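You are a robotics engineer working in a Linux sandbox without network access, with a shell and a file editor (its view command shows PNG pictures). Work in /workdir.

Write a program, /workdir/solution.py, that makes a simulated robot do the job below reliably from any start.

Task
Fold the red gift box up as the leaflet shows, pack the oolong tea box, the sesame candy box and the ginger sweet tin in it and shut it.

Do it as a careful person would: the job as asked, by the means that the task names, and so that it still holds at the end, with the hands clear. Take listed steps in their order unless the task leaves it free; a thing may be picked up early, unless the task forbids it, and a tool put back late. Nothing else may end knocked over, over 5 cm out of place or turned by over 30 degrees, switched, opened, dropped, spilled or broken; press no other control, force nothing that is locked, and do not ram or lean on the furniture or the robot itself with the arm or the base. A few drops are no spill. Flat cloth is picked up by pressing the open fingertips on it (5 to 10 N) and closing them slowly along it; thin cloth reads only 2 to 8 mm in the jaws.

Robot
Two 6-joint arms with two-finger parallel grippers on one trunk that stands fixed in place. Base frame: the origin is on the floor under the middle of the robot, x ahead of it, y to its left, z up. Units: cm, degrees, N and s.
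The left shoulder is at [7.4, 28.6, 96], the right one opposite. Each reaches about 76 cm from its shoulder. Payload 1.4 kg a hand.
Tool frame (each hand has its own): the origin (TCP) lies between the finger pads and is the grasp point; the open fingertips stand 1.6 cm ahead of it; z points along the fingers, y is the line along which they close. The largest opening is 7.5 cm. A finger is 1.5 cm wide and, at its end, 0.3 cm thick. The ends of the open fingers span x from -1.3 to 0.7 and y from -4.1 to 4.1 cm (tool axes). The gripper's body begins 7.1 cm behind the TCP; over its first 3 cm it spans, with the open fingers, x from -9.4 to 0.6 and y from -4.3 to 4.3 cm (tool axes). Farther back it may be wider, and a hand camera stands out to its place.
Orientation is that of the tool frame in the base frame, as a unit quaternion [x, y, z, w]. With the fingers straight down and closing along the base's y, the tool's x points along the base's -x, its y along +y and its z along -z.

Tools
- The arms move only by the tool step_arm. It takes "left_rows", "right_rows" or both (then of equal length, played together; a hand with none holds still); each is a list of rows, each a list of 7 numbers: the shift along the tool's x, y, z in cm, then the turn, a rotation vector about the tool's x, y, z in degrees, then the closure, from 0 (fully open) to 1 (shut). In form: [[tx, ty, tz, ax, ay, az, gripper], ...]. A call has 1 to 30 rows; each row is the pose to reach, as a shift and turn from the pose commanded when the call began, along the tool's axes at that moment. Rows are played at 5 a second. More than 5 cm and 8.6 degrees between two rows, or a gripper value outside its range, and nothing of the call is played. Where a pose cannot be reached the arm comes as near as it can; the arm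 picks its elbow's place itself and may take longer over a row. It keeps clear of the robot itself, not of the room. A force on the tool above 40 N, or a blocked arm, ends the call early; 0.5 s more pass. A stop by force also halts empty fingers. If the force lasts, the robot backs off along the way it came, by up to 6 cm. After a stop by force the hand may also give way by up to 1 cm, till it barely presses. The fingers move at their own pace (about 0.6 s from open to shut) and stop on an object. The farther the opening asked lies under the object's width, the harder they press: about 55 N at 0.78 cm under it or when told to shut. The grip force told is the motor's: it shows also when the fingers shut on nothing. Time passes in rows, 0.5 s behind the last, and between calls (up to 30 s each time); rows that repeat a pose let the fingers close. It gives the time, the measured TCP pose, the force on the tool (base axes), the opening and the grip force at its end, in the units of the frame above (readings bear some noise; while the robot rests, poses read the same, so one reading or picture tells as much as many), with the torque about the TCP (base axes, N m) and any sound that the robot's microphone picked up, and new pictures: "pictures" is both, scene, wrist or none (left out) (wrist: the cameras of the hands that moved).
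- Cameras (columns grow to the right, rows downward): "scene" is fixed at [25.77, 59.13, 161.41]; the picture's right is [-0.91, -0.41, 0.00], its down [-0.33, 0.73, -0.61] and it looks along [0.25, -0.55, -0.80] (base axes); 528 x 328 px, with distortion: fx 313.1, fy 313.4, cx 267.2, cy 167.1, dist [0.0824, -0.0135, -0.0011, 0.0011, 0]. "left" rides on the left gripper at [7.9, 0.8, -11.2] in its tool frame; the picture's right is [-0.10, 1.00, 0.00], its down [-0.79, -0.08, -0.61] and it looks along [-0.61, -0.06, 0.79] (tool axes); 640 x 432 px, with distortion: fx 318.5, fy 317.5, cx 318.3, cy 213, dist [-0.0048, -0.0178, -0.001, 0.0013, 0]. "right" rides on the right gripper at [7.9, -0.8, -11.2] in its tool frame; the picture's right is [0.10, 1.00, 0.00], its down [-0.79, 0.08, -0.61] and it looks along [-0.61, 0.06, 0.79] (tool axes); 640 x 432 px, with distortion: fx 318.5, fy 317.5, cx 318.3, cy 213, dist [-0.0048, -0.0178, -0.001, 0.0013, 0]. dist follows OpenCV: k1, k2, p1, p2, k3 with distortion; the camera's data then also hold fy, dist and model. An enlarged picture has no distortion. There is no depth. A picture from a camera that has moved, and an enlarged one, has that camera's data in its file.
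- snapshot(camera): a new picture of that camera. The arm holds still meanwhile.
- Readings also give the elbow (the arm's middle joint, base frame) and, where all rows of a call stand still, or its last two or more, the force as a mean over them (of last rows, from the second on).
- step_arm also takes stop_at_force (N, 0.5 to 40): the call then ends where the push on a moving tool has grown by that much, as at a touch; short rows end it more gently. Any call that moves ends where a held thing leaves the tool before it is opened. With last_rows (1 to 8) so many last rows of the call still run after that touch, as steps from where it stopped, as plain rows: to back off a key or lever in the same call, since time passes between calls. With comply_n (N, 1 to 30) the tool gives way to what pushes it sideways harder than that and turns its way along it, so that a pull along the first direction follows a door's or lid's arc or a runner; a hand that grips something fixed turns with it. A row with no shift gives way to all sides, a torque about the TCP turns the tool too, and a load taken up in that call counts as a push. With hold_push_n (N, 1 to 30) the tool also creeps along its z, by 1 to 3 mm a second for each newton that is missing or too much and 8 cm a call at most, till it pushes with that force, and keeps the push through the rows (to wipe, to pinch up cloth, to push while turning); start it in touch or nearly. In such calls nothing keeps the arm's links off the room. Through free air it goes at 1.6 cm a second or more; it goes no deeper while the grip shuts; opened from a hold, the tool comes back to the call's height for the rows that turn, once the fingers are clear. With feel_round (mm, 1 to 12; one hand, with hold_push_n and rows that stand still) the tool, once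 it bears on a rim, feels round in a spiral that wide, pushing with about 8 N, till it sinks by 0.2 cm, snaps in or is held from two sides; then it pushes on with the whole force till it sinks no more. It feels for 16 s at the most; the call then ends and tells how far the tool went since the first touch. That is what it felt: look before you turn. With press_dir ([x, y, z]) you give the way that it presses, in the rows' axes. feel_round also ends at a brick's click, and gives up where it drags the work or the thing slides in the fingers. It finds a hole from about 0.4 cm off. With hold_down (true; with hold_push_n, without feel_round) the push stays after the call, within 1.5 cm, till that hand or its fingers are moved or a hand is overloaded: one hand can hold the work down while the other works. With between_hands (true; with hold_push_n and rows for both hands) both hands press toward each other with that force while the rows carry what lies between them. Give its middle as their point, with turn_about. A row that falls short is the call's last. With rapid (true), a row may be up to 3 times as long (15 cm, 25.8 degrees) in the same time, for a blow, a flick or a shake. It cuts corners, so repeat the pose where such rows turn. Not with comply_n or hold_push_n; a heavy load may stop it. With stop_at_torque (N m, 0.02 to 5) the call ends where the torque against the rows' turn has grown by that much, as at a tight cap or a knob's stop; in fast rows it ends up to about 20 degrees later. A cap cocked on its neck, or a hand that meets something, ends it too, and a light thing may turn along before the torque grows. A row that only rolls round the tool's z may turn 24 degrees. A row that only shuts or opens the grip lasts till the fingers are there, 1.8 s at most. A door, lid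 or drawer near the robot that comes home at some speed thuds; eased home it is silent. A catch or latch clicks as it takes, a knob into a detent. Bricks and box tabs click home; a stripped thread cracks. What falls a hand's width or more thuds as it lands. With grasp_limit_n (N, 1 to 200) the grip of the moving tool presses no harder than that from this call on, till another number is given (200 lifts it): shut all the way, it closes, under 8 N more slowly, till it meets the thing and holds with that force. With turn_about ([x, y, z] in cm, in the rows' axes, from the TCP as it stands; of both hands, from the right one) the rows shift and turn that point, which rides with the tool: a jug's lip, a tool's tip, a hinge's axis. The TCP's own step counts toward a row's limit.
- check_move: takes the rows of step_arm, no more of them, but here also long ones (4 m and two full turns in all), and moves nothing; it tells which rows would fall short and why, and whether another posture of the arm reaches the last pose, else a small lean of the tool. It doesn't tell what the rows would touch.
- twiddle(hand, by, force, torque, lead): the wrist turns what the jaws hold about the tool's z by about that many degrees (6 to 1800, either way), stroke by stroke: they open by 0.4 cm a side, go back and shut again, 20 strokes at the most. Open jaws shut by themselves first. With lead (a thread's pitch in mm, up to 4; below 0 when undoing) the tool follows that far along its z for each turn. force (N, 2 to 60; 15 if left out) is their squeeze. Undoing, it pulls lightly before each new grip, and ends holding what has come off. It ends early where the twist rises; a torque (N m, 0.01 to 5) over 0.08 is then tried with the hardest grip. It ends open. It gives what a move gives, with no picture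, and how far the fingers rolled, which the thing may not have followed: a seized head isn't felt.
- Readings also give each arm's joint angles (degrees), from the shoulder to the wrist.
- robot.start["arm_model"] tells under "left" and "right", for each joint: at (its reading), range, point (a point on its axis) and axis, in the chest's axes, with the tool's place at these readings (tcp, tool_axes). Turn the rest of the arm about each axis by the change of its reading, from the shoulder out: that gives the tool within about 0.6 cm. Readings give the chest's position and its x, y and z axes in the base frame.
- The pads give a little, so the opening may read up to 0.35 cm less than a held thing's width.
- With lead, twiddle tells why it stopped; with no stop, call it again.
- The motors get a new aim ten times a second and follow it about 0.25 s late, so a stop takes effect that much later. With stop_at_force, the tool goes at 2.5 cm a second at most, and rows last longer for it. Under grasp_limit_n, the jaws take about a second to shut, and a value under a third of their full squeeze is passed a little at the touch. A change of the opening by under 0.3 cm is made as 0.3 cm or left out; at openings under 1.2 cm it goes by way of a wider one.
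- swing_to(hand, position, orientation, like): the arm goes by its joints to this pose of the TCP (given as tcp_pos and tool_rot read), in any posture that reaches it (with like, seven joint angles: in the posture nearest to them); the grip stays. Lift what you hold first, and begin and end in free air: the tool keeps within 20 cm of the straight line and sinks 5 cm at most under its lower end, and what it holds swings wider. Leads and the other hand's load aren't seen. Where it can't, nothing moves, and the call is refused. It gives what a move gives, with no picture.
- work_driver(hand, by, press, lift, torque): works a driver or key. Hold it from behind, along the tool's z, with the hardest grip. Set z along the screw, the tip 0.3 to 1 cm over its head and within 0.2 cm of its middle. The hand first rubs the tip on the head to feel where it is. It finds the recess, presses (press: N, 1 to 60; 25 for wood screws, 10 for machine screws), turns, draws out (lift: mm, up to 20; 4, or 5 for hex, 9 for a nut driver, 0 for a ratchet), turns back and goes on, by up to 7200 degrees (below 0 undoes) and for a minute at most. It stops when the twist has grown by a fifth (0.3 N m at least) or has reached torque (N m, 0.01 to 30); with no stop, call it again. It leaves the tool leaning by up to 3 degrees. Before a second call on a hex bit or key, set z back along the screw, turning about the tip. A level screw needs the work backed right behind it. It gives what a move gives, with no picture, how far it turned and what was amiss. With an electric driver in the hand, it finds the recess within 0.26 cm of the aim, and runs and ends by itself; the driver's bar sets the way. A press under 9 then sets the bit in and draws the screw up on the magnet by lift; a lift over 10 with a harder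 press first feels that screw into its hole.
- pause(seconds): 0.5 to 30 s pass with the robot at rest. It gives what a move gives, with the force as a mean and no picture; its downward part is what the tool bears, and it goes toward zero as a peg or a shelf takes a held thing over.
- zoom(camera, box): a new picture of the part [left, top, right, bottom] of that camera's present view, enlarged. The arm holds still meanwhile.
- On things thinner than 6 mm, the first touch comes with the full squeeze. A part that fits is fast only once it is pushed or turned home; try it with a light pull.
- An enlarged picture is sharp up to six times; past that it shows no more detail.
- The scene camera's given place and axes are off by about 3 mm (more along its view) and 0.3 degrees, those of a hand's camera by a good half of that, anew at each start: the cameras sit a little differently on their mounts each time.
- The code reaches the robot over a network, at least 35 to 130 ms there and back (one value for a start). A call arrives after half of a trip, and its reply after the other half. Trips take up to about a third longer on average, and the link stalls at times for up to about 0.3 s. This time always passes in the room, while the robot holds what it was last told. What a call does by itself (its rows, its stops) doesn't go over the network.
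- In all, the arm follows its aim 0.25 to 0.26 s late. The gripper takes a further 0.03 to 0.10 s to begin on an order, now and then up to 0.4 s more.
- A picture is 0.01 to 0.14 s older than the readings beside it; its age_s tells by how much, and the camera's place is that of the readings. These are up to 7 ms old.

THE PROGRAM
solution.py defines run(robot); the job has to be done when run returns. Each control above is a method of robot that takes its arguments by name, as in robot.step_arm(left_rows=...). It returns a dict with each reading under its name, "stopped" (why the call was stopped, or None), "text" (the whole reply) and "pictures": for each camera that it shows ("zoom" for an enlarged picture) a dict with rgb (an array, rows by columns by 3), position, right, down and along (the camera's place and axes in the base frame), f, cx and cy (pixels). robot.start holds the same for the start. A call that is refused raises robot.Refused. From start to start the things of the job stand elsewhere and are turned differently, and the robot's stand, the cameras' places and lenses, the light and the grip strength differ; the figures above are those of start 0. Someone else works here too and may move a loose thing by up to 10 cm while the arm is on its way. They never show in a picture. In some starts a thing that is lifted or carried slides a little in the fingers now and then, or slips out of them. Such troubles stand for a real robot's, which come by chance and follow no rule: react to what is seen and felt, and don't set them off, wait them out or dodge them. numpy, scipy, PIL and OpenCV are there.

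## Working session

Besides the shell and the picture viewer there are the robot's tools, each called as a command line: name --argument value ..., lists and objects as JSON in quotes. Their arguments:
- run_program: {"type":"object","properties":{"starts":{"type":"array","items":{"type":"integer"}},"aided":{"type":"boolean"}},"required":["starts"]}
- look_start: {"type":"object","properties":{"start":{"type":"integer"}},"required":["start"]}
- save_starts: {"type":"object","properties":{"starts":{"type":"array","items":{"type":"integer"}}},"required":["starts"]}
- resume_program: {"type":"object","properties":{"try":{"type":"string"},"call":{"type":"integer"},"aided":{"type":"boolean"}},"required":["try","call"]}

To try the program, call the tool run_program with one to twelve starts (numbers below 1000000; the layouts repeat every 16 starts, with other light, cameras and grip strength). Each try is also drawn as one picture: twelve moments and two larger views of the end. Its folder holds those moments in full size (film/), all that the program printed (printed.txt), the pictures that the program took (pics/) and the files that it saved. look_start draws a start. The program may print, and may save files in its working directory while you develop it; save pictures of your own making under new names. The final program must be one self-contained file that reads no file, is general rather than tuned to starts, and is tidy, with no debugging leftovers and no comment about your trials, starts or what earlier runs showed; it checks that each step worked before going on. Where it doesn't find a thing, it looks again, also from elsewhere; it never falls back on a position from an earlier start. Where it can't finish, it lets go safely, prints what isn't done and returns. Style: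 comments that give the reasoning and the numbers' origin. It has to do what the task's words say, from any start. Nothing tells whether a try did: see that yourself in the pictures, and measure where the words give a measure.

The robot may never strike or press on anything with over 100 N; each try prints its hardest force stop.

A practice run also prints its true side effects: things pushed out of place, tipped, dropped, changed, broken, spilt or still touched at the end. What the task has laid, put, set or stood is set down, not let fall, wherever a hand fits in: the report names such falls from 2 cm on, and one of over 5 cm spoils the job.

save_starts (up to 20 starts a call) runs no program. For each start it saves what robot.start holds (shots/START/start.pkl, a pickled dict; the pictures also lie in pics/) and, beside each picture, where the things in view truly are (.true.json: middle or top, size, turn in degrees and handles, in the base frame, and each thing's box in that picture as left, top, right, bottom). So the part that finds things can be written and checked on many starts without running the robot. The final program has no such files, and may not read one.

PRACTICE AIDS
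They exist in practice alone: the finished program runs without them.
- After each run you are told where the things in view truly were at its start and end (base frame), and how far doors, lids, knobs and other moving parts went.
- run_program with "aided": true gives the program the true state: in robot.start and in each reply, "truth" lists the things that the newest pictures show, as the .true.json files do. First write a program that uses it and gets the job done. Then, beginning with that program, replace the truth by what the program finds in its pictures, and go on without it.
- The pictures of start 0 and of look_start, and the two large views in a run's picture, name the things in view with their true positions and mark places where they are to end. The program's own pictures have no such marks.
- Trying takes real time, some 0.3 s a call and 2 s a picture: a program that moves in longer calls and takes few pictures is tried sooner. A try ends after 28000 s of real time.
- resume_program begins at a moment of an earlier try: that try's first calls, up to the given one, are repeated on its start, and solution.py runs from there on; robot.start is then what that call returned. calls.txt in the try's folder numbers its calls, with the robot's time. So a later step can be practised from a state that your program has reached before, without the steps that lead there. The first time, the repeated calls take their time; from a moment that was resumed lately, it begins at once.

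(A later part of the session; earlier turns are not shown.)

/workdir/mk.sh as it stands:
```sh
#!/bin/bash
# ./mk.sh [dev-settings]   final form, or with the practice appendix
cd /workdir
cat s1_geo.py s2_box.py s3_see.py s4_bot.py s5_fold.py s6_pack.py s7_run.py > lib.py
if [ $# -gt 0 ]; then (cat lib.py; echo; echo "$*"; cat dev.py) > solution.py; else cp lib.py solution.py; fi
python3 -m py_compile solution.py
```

```bash
cd /workdir; cat s6_pack.py s7_run.py dev.py dry.py lg.sh
```

```text
# -------------------------------------------------------------------------------------- packing

PADS = vec(0, 0, .9)    # the middle of the pads' bearing on a low thing, in the tool frame
HOLD = 1.15             # its height over the thing's bottom, which leaves the tips 0.5 cm clear
PACK_PLACE = (40, 12, -122)


class Item:
    """A thing to pack: its size, and the spot in the box over which the hand lets it go.

    The three lie side by side, clear of where the wings and the tuck flap will come down. The
    fingers thicken upward, so near a wall the hand has to lean away from it by `lean`.
    """

    def __init__(self, name, colour, size, spot, lean):
        self.name, self.colour, self.size, self.spot, self.lean = name, colour, size, spot, lean
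        self.round = size[0] == size[1]
        self.place = None       # x, y, z of the middle of its bottom, and its heading

    def outline(self):
        if self.round:
            return self.size[0] / 2 * np.c_[cos(np.arange(0, 360, 15)), sin(np.arange(0, 360, 15))]
        return rectangle(*self.size[:2])

    def corners(self, place):
        flat = self.outline() @ rot_z(place[3])[:2, :2].T
        return np.vstack([np.c_[flat, np.full(len(flat), z)] for z in (0, self.size[2])]) + place[:3]


def items():
    return [Item('oolong tea box', 'green', (11.5, 4.6, 2.2), (-1.9, 2.7), 17),
            Item('sesame candy box', 'yellow', (10, 4.4, 1.8), (-2.8, -2.5), -17),
            Item('ginger sweet tin', 'orange', (5, 5, 1.8), (5.4, -1.7), -14)]


def patch(view, item):
    """The item's colour, with the print on it filled in; the tin's gold rim reads as yellow."""
    mask = cv2.morphologyEx(view.colour(item.colour), cv2.MORPH_OPEN, np.ones((2, 2), np.uint8))
    if item.round:
        mask = np.maximum(mask, view.colour('yellow') * cv2.dilate(mask, np.ones((15, 15), np.uint8)))
    mask = np.uint8(cv2.morphologyEx(mask, cv2.MORPH_CLOSE, np.ones((5, 5), np.uint8)))
    cv2.drawContours(mask, cv2.findContours(mask, cv2.RETR_EXTERNAL, cv2.CHAIN_APPROX_SIMPLE)[0], -1, 1, cv2.FILLED)
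    return np.float32(mask)


def search_item(b, item, views):
    """Look for the item's colour and shape all over the table."""
    seen = np.max([view.from_above(view.colour(item.colour), 2) for view in views], 0) * (MAP[..., 1] > -48)
    place, match = best_match(seen, -.3 * seen, [item.outline()], [0] if item.round else range(0, 180, 6))
    if match < .25:
        return False
    on_tray = (np.abs((place[:2] - b.tray[:2]) @ rot_z(b.tray[2])[:2, :2]) < (8, 12)).all()
    item.place = vec(*place[:2], TABLE + (.4 if on_tray else .15), place[2])
    return True


def fit_item(item, view):
    """Fit the item's outline to its patch of colour; tells whether the two agree."""
    camera, mask = view.camera(), patch(view, item)
    fingers = np.hypot(view.rg, view.gb) < .08
    evidence = np.where(mask > 0, 1, np.where(fingers, 0, -1)).astype(np.float32)

    def covered(place):
        hull = cv2.convexHull(np.int32(16 * project(camera, item.corners(place)).clip(-999, 1999)))
        return cv2.fillConvexPoly(np.zeros(mask.shape, np.uint8), hull, 1, shift=4)

    def cost(place):
        # Its size in the picture gives its distance only roughly, so the height is kept near its own.
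        return (-cv2.sumElems(cv2.copyTo(evidence, covered(place)))[0] / area
                + .004 * (place[2] - item.place[2]) ** 2)

    area = max(1, covered(item.place).sum())
    ray = item.place[:3] - camera['position']
    axes = [(1, 0, 0, 0), (0, 1, 0, 0)] + [(0, 0, 0, 10)] * (not item.round)
    place = descend(cost, item.place, axes, (3, 1.5, .7))
    place = descend(cost, place, axes + [(*ray / np.linalg.norm(ray), 0)], (.6, .3, .15, .07))
    if cost(place) > -.6:
        return False
    item.place = place
    return True


def over_item(item, heading, tilt, lean, height=0, width=6.6):
    """The right hand astride the item, its camera toward `heading` and its fingers tilted away."""
    heading += 0 if item.round else wrap(item.place[3] - heading, 180)
    R = rot_z(heading) @ rot_x(lean) @ aimed(180, tilt, 0)
    return Goal(item.place[:3] + (0, 0, HOLD + height) - R @ PADS, R, closure_for(width))


def into_box(b, item, tilt, spot, width):
    """The way down into the box: through its middle, then aside and leaning, until the item's
    lower edge touches the floor. Tilted, the hand's broad back clears the left wall."""
    low = 2 * HALF_CARD + HOLD * cos(item.lean) + item.size[1] / 2 * abs(sin(item.lean))
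    return [b.at((spot[0], y, z), rot_x(lean) @ aimed(180, tilt, 0), closure_for(width), PADS)
            for y, z, lean in ((-.8, 12, 4), (.2 * spot[1], 8, .2 * item.lean), (.6 * spot[1], 5.5, .6 * item.lean),
                               (spot[1], 4.2, item.lean), (spot[1], low, item.lean))]


def hand_gaps(b, goal, frames):
    """How well the right hand fits at a goal: its reach, and its room to the box, the trunk, the
    things on the table and the cabinet on the right."""
    q, miss = b.arm['right'].solve(goal.p, goal.R)
    S = b.arm['right'].spheres(q, goal.closure)
    return [b.arm['right'].slack(q) / 5 - 4 * miss, panel_gap(frames, S) + .5, trunk_gap(S) + .5,
            (S[20:, 2] - S[20:, 3]).min() - TABLE - 2.6, (S[:, 1] - S[:, 3] + 49 + 99 * (S[:, 0] < b.edge + 26)).min()]


def plan_grasp(b, item):
    """The heading, tilt and lean of the hand that suit both the tray and the box best."""
    frames = b.box.frames()

    def cost(goals):
        gaps = np.array([hand_gaps(b, goal, frames) for goal in goals]).min(0)
        return (np.maximum(2 - gaps, 0) ** 2).sum()

    headings = range(0, 360, 30) if item.round else (item.place[3], item.place[3] + 180)
    plans = []
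    for tilt in range(15, 41, 5):
        placing = cost(into_box(b, item, tilt, item.spot, item.size[1] + 1))
        plans += [(placing + .02 * abs(lean) + cost([over_item(item, heading, tilt, lean, z) for z in (0, 8)]), heading, tilt, lean)
                  for heading in headings for lean in (0, 10, -10)]
    return min(plans)[1:]


def find_item(b, item):
    """Search the scene and the right hand's view; failing that, look again from elsewhere."""
    for place in (None, (32, -30, 98), (36, -12, 104), (30, -42, 100)):
        if place:
            b.travel('right', Goal(place, DOWN, 0))
        if search_item(b, item, [b.view('scene'), b.view('right')]):
            return
    raise Stuck(f'the {item.name} is nowhere to be seen')


def pick(b, item):
    """Home in on the item with the hand's camera and lift it with a light grip; gives the tilt."""
    heading, tilt, lean = plan_grasp(b, item)

    def over(*how):
        return over_item(item, heading, tilt, lean, *how)

    b.travel('right', over(8))
    for height in (3.2, 3.2, 0):
        before = item.place.copy()
        if not fit_item(item, b.view('right')) or np.linalg.norm(item.place[:2] - before[:2]) > 4:
            return None
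        b.track('right', over(max(height, 2.8)), speed=2)
    b.track('right', over(1), over(0), speed=1.2)
    b.move('right', *[over(0, 0)] * 8, grasp_limit_n=9)
    if abs(b.width('right') - item.size[1]) > .7:
        b.move('right', *[over(0)] * 3, over(8))
        return None
    p, R = over(0).p, over(0).R
    b.load['right'] = [(*R.T @ (corner - p), .3) for corner in item.corners(item.place)]
    b.move('right', over(1, 0), over(5, 0), speed=1.5)
    return tilt


def set_down(b, item, tilt):
    """Carry the item into the box, allowing for any slip in the fingers, and let it go."""
    def way(width, slip=np.zeros(3)):
        return [goal.shifted(-slip) for goal in into_box(b, item, tilt, item.spot, width)]

    b.approach('right', lambda: way(0)[0])
    p, R = b.pose('right')
    item.place = vec(*p + R @ PADS - (0, 0, HOLD), b.box.place[2])
    unslipped = item.place[:3].copy()
    fit_item(item, b.view('right'))
    if b.width('right') < 1:
        raise Dropped
    slip = b.box.R @ np.clip(b.box.R.T @ (item.place[:3] - unslipped), (-2, 0, -.8), (2, 0, 0))
    b.track('right', *way(0, slip)[1:], speed=1.5)
    b.load['right'] = []
    opened = way(item.size[1] + 1.1, slip)
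    b.move('right', *[opened[-1]] * 4)
    b.move('right', *opened[-2::-1], speed=1.5)
    b.relax('right')
    item.place = vec(*b.box.origin + b.box.R @ (*item.spot, 2 * HALF_CARD), b.box.place[2])


def in_box(b, item):
    """The item's corners in the box frame, if its middle is between the walls."""
    corners = (item.corners(item.place) - b.box.origin) @ b.box.R
    return corners if (np.abs(corners.mean(0)[:2]) < (9.5, DEPTH)).all() else None


def pack(b, item):
    for _ in range(6):
        try:
            if item.place is None:
                find_item(b, item)
            tilt = pick(b, item) if in_box(b, item) is None else None
            if tilt:
                set_down(b, item, tilt)
        except (Dropped, Bumped):
            pass
        if in_box(b, item) is not None:
            b.look('right')
            if fit_item(item, b.view('right')):
                return
        item.place = None
    raise Stuck(f'the {item.name} cannot be brought into the box')


def make_ready(b):
    """Turn the box so that the right arm reaches into it along its length."""
    keys = [('right', into_box(b, item, 25, item.spot, 0)[i]) for item in items() for i in (0, -1)]
    hold(b, 'right', b.best_place(PACK_PLACE, keys + [('right', Grip.pose(b.box, 'right', True))]), wide=True)
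    let_go(b)
    b.see('right')

# -------------------------------------------------------------------------------------- the job

def job():
    """The leaflet's order: long walls, then ears and side wall at each end, then the lid."""
    return [('lay the blank out', lay_out),
            ('raise the front wall', front_wall),
            ('raise the back wall', back_wall),
            *[(f'{what} on the {hand}', step, hand) for hand in ('right', 'left')
              for what, step in (('fold the ears in', end_ears), ('lock the side wall', end_wall))],
            ("fold the lid's tuck flap", fold_tuck),
            ('set the box ready for packing', make_ready),
            *[(f'pack the {item.name}', pack, item) for item in items()],
            *[(f"fold the lid's {hand} wing", fold_wing, hand) for hand in END],
            ('shut the lid', shut)]


def hands_off(b):
    """Open whatever pinches the card and take both hands away."""
    b.grip = None
    for hand in END:
        if b.pose(hand)[0][2] < TABLE + 20:
            if .08 < b.width(hand) < .8:
                b.move(hand, *[Goal(*b.pose(hand), .4)] * 3)
            b.back_off(hand)
    b.park(*END)


def carry_out(b, step, *arguments):
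    """Each step goes by what it sees of the box, so after a stop it can simply be begun again."""
    for _ in range(2):
        try:
            return step(b, *arguments)
        except (Bumped, b.robot.Refused):
            hands_off(b)
            if b.box:
                b.see(*END, moved=3)
    step(b, *arguments)


def run(robot):
    b, steps = Bot(robot), job()
    try:
        while steps:
            carry_out(b, *steps[0][1:])
            steps.pop(0)
        print('The box is folded, packed and shut.')
    except (Stuck, Bumped, robot.Refused) as trouble:
        reason = trouble if isinstance(trouble, Stuck) else 'an arm is stopped again and again'
        print(f'Giving up: {reason}. Not done: ' + '; '.join(step[0] for step in steps) + '.')
        try:
            hands_off(b)
        except (Bumped, robot.Refused):
            print('The hands could not be drawn back all the way.')

# ================= practice appendix (MODE='truth'|'vision', RESUME=(run,step index), STOP=step index)
import pickle,sys,os,time,copy,traceback
MODE=globals().get('MODE','vision');RESUME=globals().get('RESUME');STOP=globals().get('STOP',99);FILM=globals().get('FILM',0)
np.set_printoptions(precision=1,suppress=True,linewidth=200)
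LOG=open('log.txt','w');REC=open('rec.pkl','wb');TRUTH={};LASTPIC=[0];CLOCK=[0,0]
def log(*a):print('%4d %6.1f'%(CLOCK[1],CLOCK[0]),*a,file=LOG,flush=True)
def short(k):return k.replace('left ','L').replace('right ','R').replace(' wall','').replace(' ','')
def where(skip=('<genexpr>','go','move','track','play','see','look','approach','travel','<lambda>','measure','park','call','back_off','wait','where','<listcomp>','<dictcomp>')):
    f=sys._getframe(1)
    while f.f_code.co_name in skip or f.f_code.co_name.startswith('d_'):f=f.f_back
    return f'{f.f_code.co_name}:{f.f_lineno}'
class Spy:
    def __init__(s,r):s.r=r;s.start=r.start;s.Refused=r.Refused;s.note(r.start)
    def note(s,r):
        CLOCK[0]=r.get('t',CLOCK[0])
        for t in r.get('truth') or []:TRUTH[t['name'].replace('red gift box ','')]=dict(t,t=CLOCK[0],n=CLOCK[1])
    def __getattr__(s,k):
        def call(**kw):
            try:r=getattr(s.r,k)(**kw)
            except s.Refused as e:log('REFUSED',where(),k,str(e)[:300]);raise
            CLOCK[1]+=1;s.note(r)
            extra=[l for l in r['text'].split('\n') if l.strip() and not re.match(r'(t:|left_|right_|chest|scene|left:|right:|zoom|truth|It is shown|pic|left joints allow|right joints allow)',l)]
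            if k=='step_arm' and (r['stopped'] or extra):log('  !',where(),[h[0] for h in kw if 'rows' in h],r['stopped'] or '',' | '.join(extra)[:230])
            return r
        return call
def true_box(b):
    t=TRUTH['red gift box'];return Box([*t['centre'][:2],b.box.place[2]+wrap(t['yaw']-b.box.place[2])],{k:TRUTH[k]['now'] if k in TRUTH else b.box.angles[k] for k in HINGES})
def meta(v):return dict({k:x for k,x in v.picture.items() if k!='rgb'},hash=int(v.picture['rgb'].sum(dtype=np.int64)),shape=v.picture['rgb'].shape,pivot=v.pivot,prior=v.prior,doubt=v.doubt,gains=v.gains)
_vi=View.__init__
def d_vi(s,picture,gains,*a,**k):_vi(s,picture,gains,*a,**k);s.gains=gains
View.__init__=d_vi
_follow=follow;BOT=[None]
def follow(box,views,hinges,moved):
    b=BOT[0];prior=box.copy();w=where(skip=('follow','see','approach','measure','<lambda>'));T=None
    if TRUTH:b.view('scene');T=true_box(b)
    stale=[k for k in HINGES if k not in TRUTH or TRUTH[k]['t']<CLOCK[0]-1.5] if T else []
    pickle.dump(dict(kind='box',n=CLOCK[1],where=w,prior=(prior.place,prior.angles),hinges=hinges,moved=moved,views=[meta(v) for v in views],truth=T and (T.place,T.angles),stale=stale,
                     tilt=T and TRUTH['red gift box'].get('tilt'),q={h:b.joints(h) for h in END},closure=dict(b.closure),offset=copy.deepcopy(b.offset)),REC);REC.flush()
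    if MODE=='truth':
        box.place=T.place;box.angles.update({k:T.angles[k] for k in HINGES if k not in stale})
        for v in views[1:]:register(box,v)
    else:_follow(box,views,hinges,moved)
    txt=' '.join('%s=%.0f%s'%(short(k),box.angles[k],'' if MODE=='truth' or not T else '(%s%.0f)'%('~'*(k in stale),T.angles[k]))+'~'*(k in stale and MODE=='truth') for k in HINGES
                 if k in hinges or T and abs(T.angles[k]-prior.angles[k])>3.5 and k not in stale)
    log('see',w,box.place,('err %s'%(box.place-T.place) if MODE!='truth' else '')+(' tilt %s'%TRUTH['red gift box'].get('tilt'))*bool(TRUTH['red gift box'].get('tilt')) if T else '',txt,'hits',[v.hits for v in views])
_fb=find_blank
def find_blank(b):
    ok=_fb(b);log('blank',ok,b.box and b.box.place,true_box(b).place if TRUTH and b.box else '','tray',b.tray,'edge',b.edge)
    if MODE=='truth':b.box.place=true_box(b).place
    return ok
_fi=fit_item
def fit_item(item,view):
    before=item.place.copy();ok=_fi(item,view);t=TRUTH.get(item.name)
    pickle.dump(dict(kind='item',n=CLOCK[1],name=item.name,prior=before,views=[meta(view)],truth=t),REC);REC.flush()
    log('item',where(skip=('fit_item',)),item.name[:6],ok,item.place,'moved',item.place-before,t and (t['centre'],t['yaw'],t.get('tilt')));return ok
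_learn=Bot.learn
def d_learn(b,hand,view):
    _learn(b,hand,view);d=view.error-view.prior
    if view.hits<=30 or np.abs(d[:3]).max()>.7:log('  learn',where(),hand,'hits',view.hits,d)
Bot.learn=d_learn
_go=Bot.go
def d_go(b,goals,**kw):
    try:return _go(b,goals,**kw)
    finally:
        if FILM and where().split(':')[0] in FILM:
            log('    go',where(),*['%s tip %s goal %s F %s w %.2f'%(h[0],b.tip(h),b.box.R.T@(b.goal[h].p+b.goal[h].R@TIP-b.box.origin),b.box.R.T@b.now[h+'_force'],b.width(h)) for h in goals if b.box])
            if TRUTH and b.box and CLOCK[0]>LASTPIC[0]+1.5 and where()[:4]!='drag':LASTPIC[0]=CLOCK[0];b.view('scene');log('      ',' '.join('%s=%.0f'%(short(k),x['now']) for k,x in TRUTH.items() if 'now' in x and abs(x['now']-b.box.angles.get(k,0))>2),true_box(b).place,TRUTH['red gift box'].get('tilt'))
Bot.go=d_go
_bp=Bot.best_place
def d_bp(b,*a):p=_bp(b,*a);log('place',where(),p);return p
Bot.best_place=d_bp
_co=carry_out;STEP=[0]
def carry_out(b,step,*a):
    i=STEP[0];STEP[0]+=1
    if RESUME and i<RESUME[1]:return
    if i>=STOP:raise Stuck('practice stop')
    g=b.grip and {k:(v if k!='box' else (v.place,v.angles)) for k,v in b.grip.__dict__.items() if k!='b'}
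    st={k:v for k,v in b.__dict__.items() if k not in('robot','now','arm','box','grip','goal')}
    pickle.dump((st,MODEL[0],b.box and (b.box.place,b.box.angles),g,{h:x.__dict__ for h,x in b.goal.items()},TRUTH,CLOCK),open(f'step{i}.pkl','wb'))
    log('=== STEP',i,step.__name__,*[getattr(x,'name',x) for x in a],'real %.0f'%(time.time()-T0))
    try:_co(b,step,*a)
    except Exception as e:log('FAILED',repr(e)[:200]);raise
_init=Bot.__init__;MODEL=[None];T0=time.time()
def d_init(b,robot):
    BOT[0]=b
    if not RESUME:MODEL[0]={k:robot.start[k] for k in('arm_model','chest position')};return _init(b,robot)
    st,MODEL[0],box,g,goal,tr,ck=pickle.load(open(f'/workdir/runs/{RESUME[0]}/step{RESUME[1]}.pkl','rb'))
    robot.start={**robot.start,**MODEL[0],'pictures':{'scene':st['scene']}};now=dict(robot.start)
    if 'left_tcp_pos' not in now:robot.start.update(robot.r.pause(seconds=.5));robot.start['pictures']={'scene':st['scene']};ck[1]+=1
    _init(b,robot);b.__dict__.update(st);b.box=box and Box(*box);CLOCK[1]=ck[1]
    if TRUTH or MODE=='truth':
        for k,v in tr.items():TRUTH.setdefault(k,v)
    if g:b.grip=Grip.__new__(Grip);b.grip.__dict__.update(g,b=b,box=Box(*g['box']))
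    for h,x in goal.items():b.goal[h]=Goal.__new__(Goal);b.goal[h].__dict__.update(x)
Bot.__init__=d_init
_run=run
def run(robot):
    try:_run(Spy(robot))
    except Exception:log(traceback.format_exc()[-900:]);raise
    log('=== END real %.0f'%(time.time()-T0))
"""kinematics-only dry run of lib.py: python3 dry.py STARTS"""
import json,pickle,sys,time
import lib
from lib import *
np.set_printoptions(precision=1,suppress=True,linewidth=200)
class Fake:
    class Refused(Exception):pass
    def __init__(s,n):
        s.start=pickle.load(open(f'/workdir/shots/{n}/start.pkl','rb'));T=s.T={}
        for c in('scene','left','right'):
            for t in json.load(open(f'/workdir/shots/{n}/pics/000_{c}.true.json'))['things']:T[t['name']]=t
        s.r=dict(s.start);s.n=s.rows=s.pics=s.t=0;s.told={};s.q={h:np.array(s.r[h+'_joint angles'])[Arm.JOINTS] for h in END};s.g=dict.fromkeys(END,0);s.w=.2
    def step_arm(s,left_rows=None,right_rows=None,**kw):
        b=s.b;rows={h:x for h,x in(('left',left_rows),('right',right_rows)) if x};cmd=dict(b.command);w=np.zeros(6)+99;s.n+=1;F=b.box.frames() if b.box else {}
        n=len(list(rows.values())[0]);assert n<=30;s.t+=n/5+.6
        for i in range(n):
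            for h in rows:
                r=np.array(rows[h][i]);p,R=b.command[h];new=(p+R@r[:3],R@from_vector(r[3:6]))
                assert np.linalg.norm(new[0]-cmd[h][0])<5 and np.linalg.norm(to_vector(new[1].T@cmd[h][1]))<8.6
                cmd[h]=new;s.g[h]=r[6];s.q[h]=b.arm[h].inverse(*new,s.q[h])[0]
            if i%2 and i<n-1:continue
            S={h:b.arm[h].spheres(s.q[h],s.g[h]) for h in END}
            for h in rows:
                a=b.arm[h];free=b.goal[h].raw
                w=np.minimum(w,[s.q[h][2]-14,np.minimum(s.q[h]-a.low,a.high-s.q[h]).min()-3,sphere_gap(S['left'],S['right'])-1,trunk_gap(S[h])-.3,
                   panel_gap(F,S[h])+.3 if free else 9,tray_gap(b.tray,S[h][np.r_[4:10,14:len(S[h])]] if s.packing else S[h])+1.5*s.packing if b.tray is not None else 9])
        if w.min()<0:
            f=sys._getframe(1)
            while f.f_code.co_name in('go','move','park','track','travel','play','approach'):f=f.f_back
            k=f'{f.f_code.co_name}:{f.f_lineno}'+''.join(h[0] for h in rows);s.told[k]=np.minimum(s.told.get(k,99),w)
        s.r=dict(s.r,text='click',stopped=None)
        for h in END:
            p,R=cmd[h];q=s.q[h];g=b.goal.get(h)
            if g is not None and g.force is not None:p,R=g.p,g.R;q=b.arm[h].inverse(p,R,q)[0]
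            s.r.update({h+'_tcp_pos':list(p),h+'_tool_rot':list(Rotation.from_matrix(R).as_quat()),h+'_joint angles':list(np.insert(q,2,0)),h+'_width':max(s.w,7.5*(1-s.g[h]))})
        return s.r
    def pause(s,seconds):s.t+=seconds;return s.r
def main(n):
    F=Fake(n);b=F.b=Bot(F);t=F.T['red gift box'];tr=F.T.get('gift tray') or F.T['sesame candy box'];F.packing=0
    def survey(b):b.park('left','right');b.box=Box([*t['centre'][:2],t['yaw']]);b.tray=vec(*tr['centre'][:2],tr['yaw']);b.edge=[21.5,16.5,21.5,20.5,22.5,22.5,21.5,22.5,16.5,21.5,17.5,27.5,31.5,21.5,17.5,21.5][n]
    def see(*hands,guess=(),moved=1):
        F.pics+=1+len(hands)
        for k,(a,_) in dict(guess).items():b.box.angles[k]={140:150,143:150}.get(a,a)
        if 'tuck flap' in guess and guess['tuck flap'][0]==58:b.box.angles['lid']=-11
    def look(h):F.pics+=1
    def tracks(b,goal):
        T=_t(b,goal);d0,d1=[T['left'][i]-T['right'][i] for i in(0,-1)];a=wrap(np.degrees(np.arctan2(*d1[::-1])-np.arctan2(*d0[::-1])))
        F.next=vec(*T['left'][-1]+rot_z(a)[:2,:2]@(b.box.place[:2]-T['left'][0]),b.box.place[2]+a);return T
    def fb(b):b.box.place=F.next;F.drags+=1;F.pics+=4;return True
    def fi(b,it):x=F.T[it.name];it.place=vec(*x['centre'][:2],74.4,x['yaw']);F.w=it.size[1];F.packing=1
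    F.drags=0;lib.survey=survey;b.see=see;b.look=look;lib.drag_tracks=tracks;lib.find_blank=fb;lib.find_item=fi;lib.fit_item=lambda *a:True;b.view=lambda c:0
    out=[];bp=b.best_place;b.best_place=lambda *a:out.append(bp(*a)) or out[-1];plans=[];lib.plan_grasp=lambda *a:plans.append(_pg(*a)) or plans[-1];t0=time.process_time()
    for what,step,*a in job():
        if step is fold_wing:F.w=.2;F.packing=0
        try:step(b,*a)
        except Stuck as e:print('STUCK',what,e);break
    print(n,'calls',F.n,'pics',F.pics,'t %.0f'%F.t,'cpu %.0f'%(time.process_time()-t0),'drags',F.drags,*out,[tuple(int(x) for x in p) for p in plans])
    print('   ','; '.join(k+' '+' '.join('%s%.1f'%(nm,x) for nm,x in zip(('elbow','limit','arms','trunk','panel','tray'),w) if x<0) for k,w in F.told.items()))
_t=drag_tracks;_pg=plan_grasp
for n in sys.argv[1:]:main(int(n))
#!/bin/bash
# lg.sh RUN [from-step [to-step]]
R=$(ls -d /workdir/runs/$1* | tail -1); echo $R
awk -v a=${2:-0} -v b=${3:-99} '/=== STEP/{s=$5} s>=a&&s<=b' $R/log.txt | grep -v "'\]  [a-z]* joints allow" | grep -v "${X:-zzzz}" | sed 's/  */ /g' | cut -c1-${W:-170} | head -${N:-120}
```

```bash
cd /workdir; ./mk.sh; time python3 dry.py 15 3
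```

```text
15 calls 490 pics 133 t 1112 cpu 22 drags 1 [45. 17.  0.] [ 38.  19. -88.] [ 44.5  12.5 -90. ] [  41.   12. -122.] [ 42.5  12.  -91. ] [ 42.5  12.  -91. ] [ 41.  11. -92.] [(210, 25, 0), (210, 40, 0), (180, 40, 0)]
    __init__:1073l trunk-0.1; __init__:1074l trunk-0.1; carry:1107l trunk-0.1; stroke:1438r tray-0.4; stroke:1437r trunk-0.2; roll_side:1605r arms-1.6; roll_side:1609r trunk-0.2; click_side:1624r trunk-0.7; click_side:1641r trunk-0.1; roll_side:1597l arms-0.4; roll_side:1605l arms-0.9
3 calls 488 pics 133 t 1104 cpu 22 drags 1 [44. 17.  0.] [ 36.  22. -88.] [ 44.5  12.5 -90. ] [  41.   12. -122.] [ 42.5  12.  -91. ] [ 42.5  12.  -91. ] [ 41.  11. -92.] [(282, 25, 10), (282, 40, 0), (180, 40, 0)]
    fold_back:1375r tray-1.7; fold_back:1384r tray-0.2; __init__:1073l trunk-0.1; __init__:1074l trunk-0.1; carry:1107l trunk-0.1; press:1112l arms-0.1 trunk-0.2; stroke:1451r trunk-0.6; stroke:1437r trunk-0.4; stroke:1438r trunk-0.1; lift_side:1536r tray-0.6; lift_side:1539r tray-0.1; roll_side:1594r trunk-0.7; stand:1117l arms-0.1 trunk-0.4; roll_side:1605r arms-1.0 trunk-0.8; roll_side:1606r trunk-0.7; roll_side:1607r trunk-0.7; roll_side:1609r trunk-0.4; click_side:1624r trunk-0.7; click_side:1641r trunk-0.2; roll_side:1597l arms-0.4; roll_side:1605l arms-0.9
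real	0m44.604s
user	0m44.632s
sys	0m0.080s
```

```bash
cd /workdir; cat f4.py | head -120; X=learn ./lg.sh 074_start15 4 4
```

```text
def upright(b,h):
    s=-SIDES[h];name='back wall';b.skip=NAMES;a0=b.A(name)[0]
    R=ori(90+s*50,45,270+s*30);G=lambda a,up=0,F=0:b.at(on_panel(b,h+' lid wing',[s*13,20.5,-.8],{name:a})+V(s*up,0,up*.5),R,1,F=[0,-F,0])
    b.fly(**{h:G(a0-8,5)});b.look(h,tag=name);b.do(h,G(a0-8),v=2)
    for A in((a0,(a0+88)/2,88),(91,)):
        b.track(h,*[G(a,F=1.5) for a in A],v=1);b.snap('scene');log('  up',A[-1],b.A(name,'lid',h+' lid wing'))
    b.relax(h);b.do(h,G(86),G(78),G(78,5),v=1.5,pictures='both');b.guess({name:88});b.ang('upright');b.sync()
def side_names(h):return [h+x for x in(' outer wall',' wall top',' inner wall')]
def side_pt(b,h,a,p,r,z=-.15):
    n=side_names(h);t=min(p/2,13)+max(0,p-103);return on_panel(b,n[2],[-SIDES[h]*(17.8+r),0,z],dict(zip(n,(a,t,p-t))))
def side_hold(b,h):
    s=-SIDES[h];hold(b,OTHER[h],[-2.5*s,.2],ori(90-30*s,37+2*s,270),20)
def side_lift(b,h):
    s=-SIDES[h];n=side_names(h);b.skip=NAMES;RL=ori(90+90*s,10,270);off=fing(RL,[-s,0,0]);Y=-2;L=lambda x,z,F=(0,0):b.at([s*x,Y,z],RL,0,off,[-s*F[0],0,F[1]])
    rep=lambda t:log(t,b.A(*n),b.tip(h,off),b.force(h).round(0),b.trim[h].round(1))
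    b.fly(**{h:L(26,7)});b.look(h,tag='side');b.do(h,L(25.8,2),L(25.6,.1),L(25.6,.1,(0,-3)),v=1.5);b.look(h);z0=b.tip(h,off)[2]
    b.do(h,L(24.55,z0,(4,-3)),L(24.55,z0,(9,-3)),v=.6);b.look(h);rep('pushed')
    def E(c,N):
        d=V(-s*cos(c),0,-sin(c));R=RX(min(c/2,24))@ori(90+90*s,np.interp(c,[0,50,95],[10,15,0]),270)
        return b.at(V(s*17.45,Y,z0)-np.interp(c,[45,85],[7,6.2])*d,R,0,off,N*d+min(3,c/5)*V(-s*sin(c),0,cos(c)))
    b.do(h,*[E(a,9) for a in(0,2,4,7,10,15)],v=.4)
    for A in((20,25,30),(35,40,45),(52,59,66),(74,82,90),(98,)):
        b.track(h,*[E(a,np.interp(a,[45,80],[8,2])) for a in A],v=.6,along=True if A[0]<70 else None);b.snap(h);rep(A[-1])
    b.wait(8);b.relax(h);b.do(h,E(80,0),E(60,0),L(25,6),L(26,9),v=1.5,pictures='wrist');rep('set');b.look(h)
    if sum(b.A(*n))<10 and not b.dry:b.dump();raise SystemExit
def side_roll(b,h,grip):
    s=-SIDES[h];n=side_names(h);a0,t0,i0=b.A(*n);b.skip=NAMES
    def G(a,t,i,r=4.2,g=0,dn=0):
        c=a+t+i;R=RX(np.interp(c,[40,140,240],[15,33,38]))@ori(90+90*s,np.interp(c,[35,75,105,140,175,230],[58,50,35,20,0,-5]),270)
        P=on_panel(b,n[2],[s*(17.8+r),np.interp(c,[150,240],[-2,-.5]),-.25-dn],dict(zip(n,(a,t,i))));P[2]=max(P[2],.7)
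        return b.at(P,R,g,fing(R,[s,0,0],g))
    rep=lambda t:log(t,b.A(*n),b.A('front wall','back wall',h+' front ear',h+' back ear'),b.tip(h,fing(b.box.R.T@b.pose(h)[1],[s,0,0],b.g[h])),b.trim[h].round(0))
    b.travel(h,G(a0,t0,i0,8,1,3));b.look(h,tag='roll');b.track(h,G(a0,t0,i0,6,1,2.2),G(a0,t0,i0,4.2,1,1.2),v=1.5);b.snap(h);rep('in')
    b.track(h,G(a0,t0,i0+3,4.1,1,.3),*[G(*x,4.1,1) for x in((2,5,52),(5,7,64),(9,9,76),(15,10,86)) if x[2]>i0+8],v=1.5);b.snap(h);rep('fold')
    b.track(h,*[G(*x,4.1,1) for x in((26,10,90),(38,10,91),(50,10,92))],v=1.5);b.snap(h);rep('rise')
    b.do(h,*[G(50,10,92,4.1,g) for g in(.8,.6,.4,.2,0)],v=1);b.track(h,G(62,10,92),G(74,10,92),G(86,10,94),v=1.5);b.snap(h);rep('up')
    if b.A(n[0])[0]<60 and not b.dry:b.dump();raise SystemExit
    h=='right' and grip.stand();b.track(h,*[G(90,11,i) for i in(104,116,128,136)],v=.7,w=4);b.snap(h);rep('down')
def side_click(b,h):
    s=-SIDES[h];n=side_names(h);b.skip=NAMES
    rep=lambda t:log(t,b.A(*n),b.A('front wall','back wall'),b.tip(h),b.force(h).round(0),b.r[h+'_width'])
    def P(x,y,z,lean,w,F=0):
        g=b.at([s*x,y,z],RX(lean)@ori(0,0,270),1-w/7.5,F=[0,0,-F]);g.on=V(.6,0,-6);return g
    for w,xo,y,z,lean in((5.5,12.5,.5,3.7,42),(3.6,10.6,1.8,3.7,47),(2.2,10.6,2.6,3.5,50)):
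        b.track(h,*[P(xo-w/2,y,z,lean,w)]*2,v=.7,grasp_limit_n=40)
    b.relax(h)
    for i in range(4):
        b.do(h,*[P(9.9,2.6,3.3,50,0)]*8,grasp_limit_n=9);b.snap(h);rep('shut')
        if b.r[h+'_width']<1.1 or b.dry:break
    for F,w in((15,0),(22,0),(27,0),(27,1.25),(31,1.25),(35,1.25)):
        heard=b.do(h,*[P(9.9,2.6,2,50,w,F)]*8,v=1)['text'].count('click');b.snap(h);rep('F %d'%F)
        if heard or b.dry and F>30:break
    b.do(h,P(10,2.6,2.5,50,0),v=.7);b.do(h,*[P(10,2.6,3,50,3.5)]*3,grasp_limit_n=40);b.do(h,P(10,-4,12,40,3.5),pictures='both');b.ang('side');b.guess(dict.fromkeys(n,90))
    if not heard and not b.dry:raise SystemExit
def side(b,h,grip):
    side_lift(b,h);b.guess({h+' inner wall':45});b.save(h+'lift');h=='right' and upright(b,h);side_roll(b,h,grip);side_click(b,h);b.park(h)
/workdir/runs/074_start15
 281 422.8 === STEP 4 end_wall right real 812
 286 427.4 see lift_side:1525 [ 44.3 22.8 -87. ] hits [0, 94]
 309 460.7 see lift_side:1537 [ 44.2 23.2 -87. ] Router=1 Rwalltop=1 Rinner=70 hits [0, 67]
 313 463.5 see stand_back_wall:1549 [ 44.2 23.2 -87. ] hits [0, 97]
 322 471.0 see stand_back_wall:1554 [ 44.4 23.3 -86. ] back=88 lid=6 hits [0, 101]
 326 476.1 see roll_side:1578 [ 44.4 23.3 -86. ] hits [0, 78]
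 341 488.5 see roll_side:1585 [ 44.4 23.3 -86. ] Router=0 Rwalltop=0 Rinner=70 hits [0, 123]
 345 490.7 see end_wall:1665 [ 44.4 23.3 -86. ] Router=35~ Rwalltop=22~ Rinner=70 hits [0, 103]
 349 495.6 see roll_side:1578 [ 44.4 23.3 -86. ] Router=0 Rwalltop=0 hits [0, 129]
 361 505.0 see roll_side:1585 [ 44.4 23.3 -86. ] Router=-0 Rwalltop=0 Rinner=70 hits [0, 110]
 365 507.2 see end_wall:1665 [ 44.4 23.3 -86. ] Router=35~ Rwalltop=22~ Rinner=70 hits [0, 99]
 369 510.0 see roll_side:1578 [ 44.4 23.3 -86. ] Router=-0 Rwalltop=0 hits [0, 139]
 381 519.2 see roll_side:1585 [ 44.4 23.3 -86. ] Router=-0 Rwalltop=0 Rinner=70 hits [0, 112]
 385 521.4 see end_wall:1665 [ 44.4 23.3 -86. ] Router=35~ Rwalltop=22~ Rinner=70 hits [0, 100]
 389 524.2 see roll_side:1578 [ 44.4 23.3 -87. ] Router=-0 Rwalltop=0 hits [0, 141]
 401 533.5 see roll_side:1585 [ 44.4 23.3 -87. ] Router=-0 Rwalltop=0 Rinner=70 hits [0, 108]
 405 535.7 see end_wall:1665 [ 44.4 23.3 -87. ] Router=-0 Rwalltop=22~ Rinner=70 hits [0, 87]
 405 535.7 FAILED Stuck('the tabs of the right wall do not click in')
 410 551.8 === END real 1132
```

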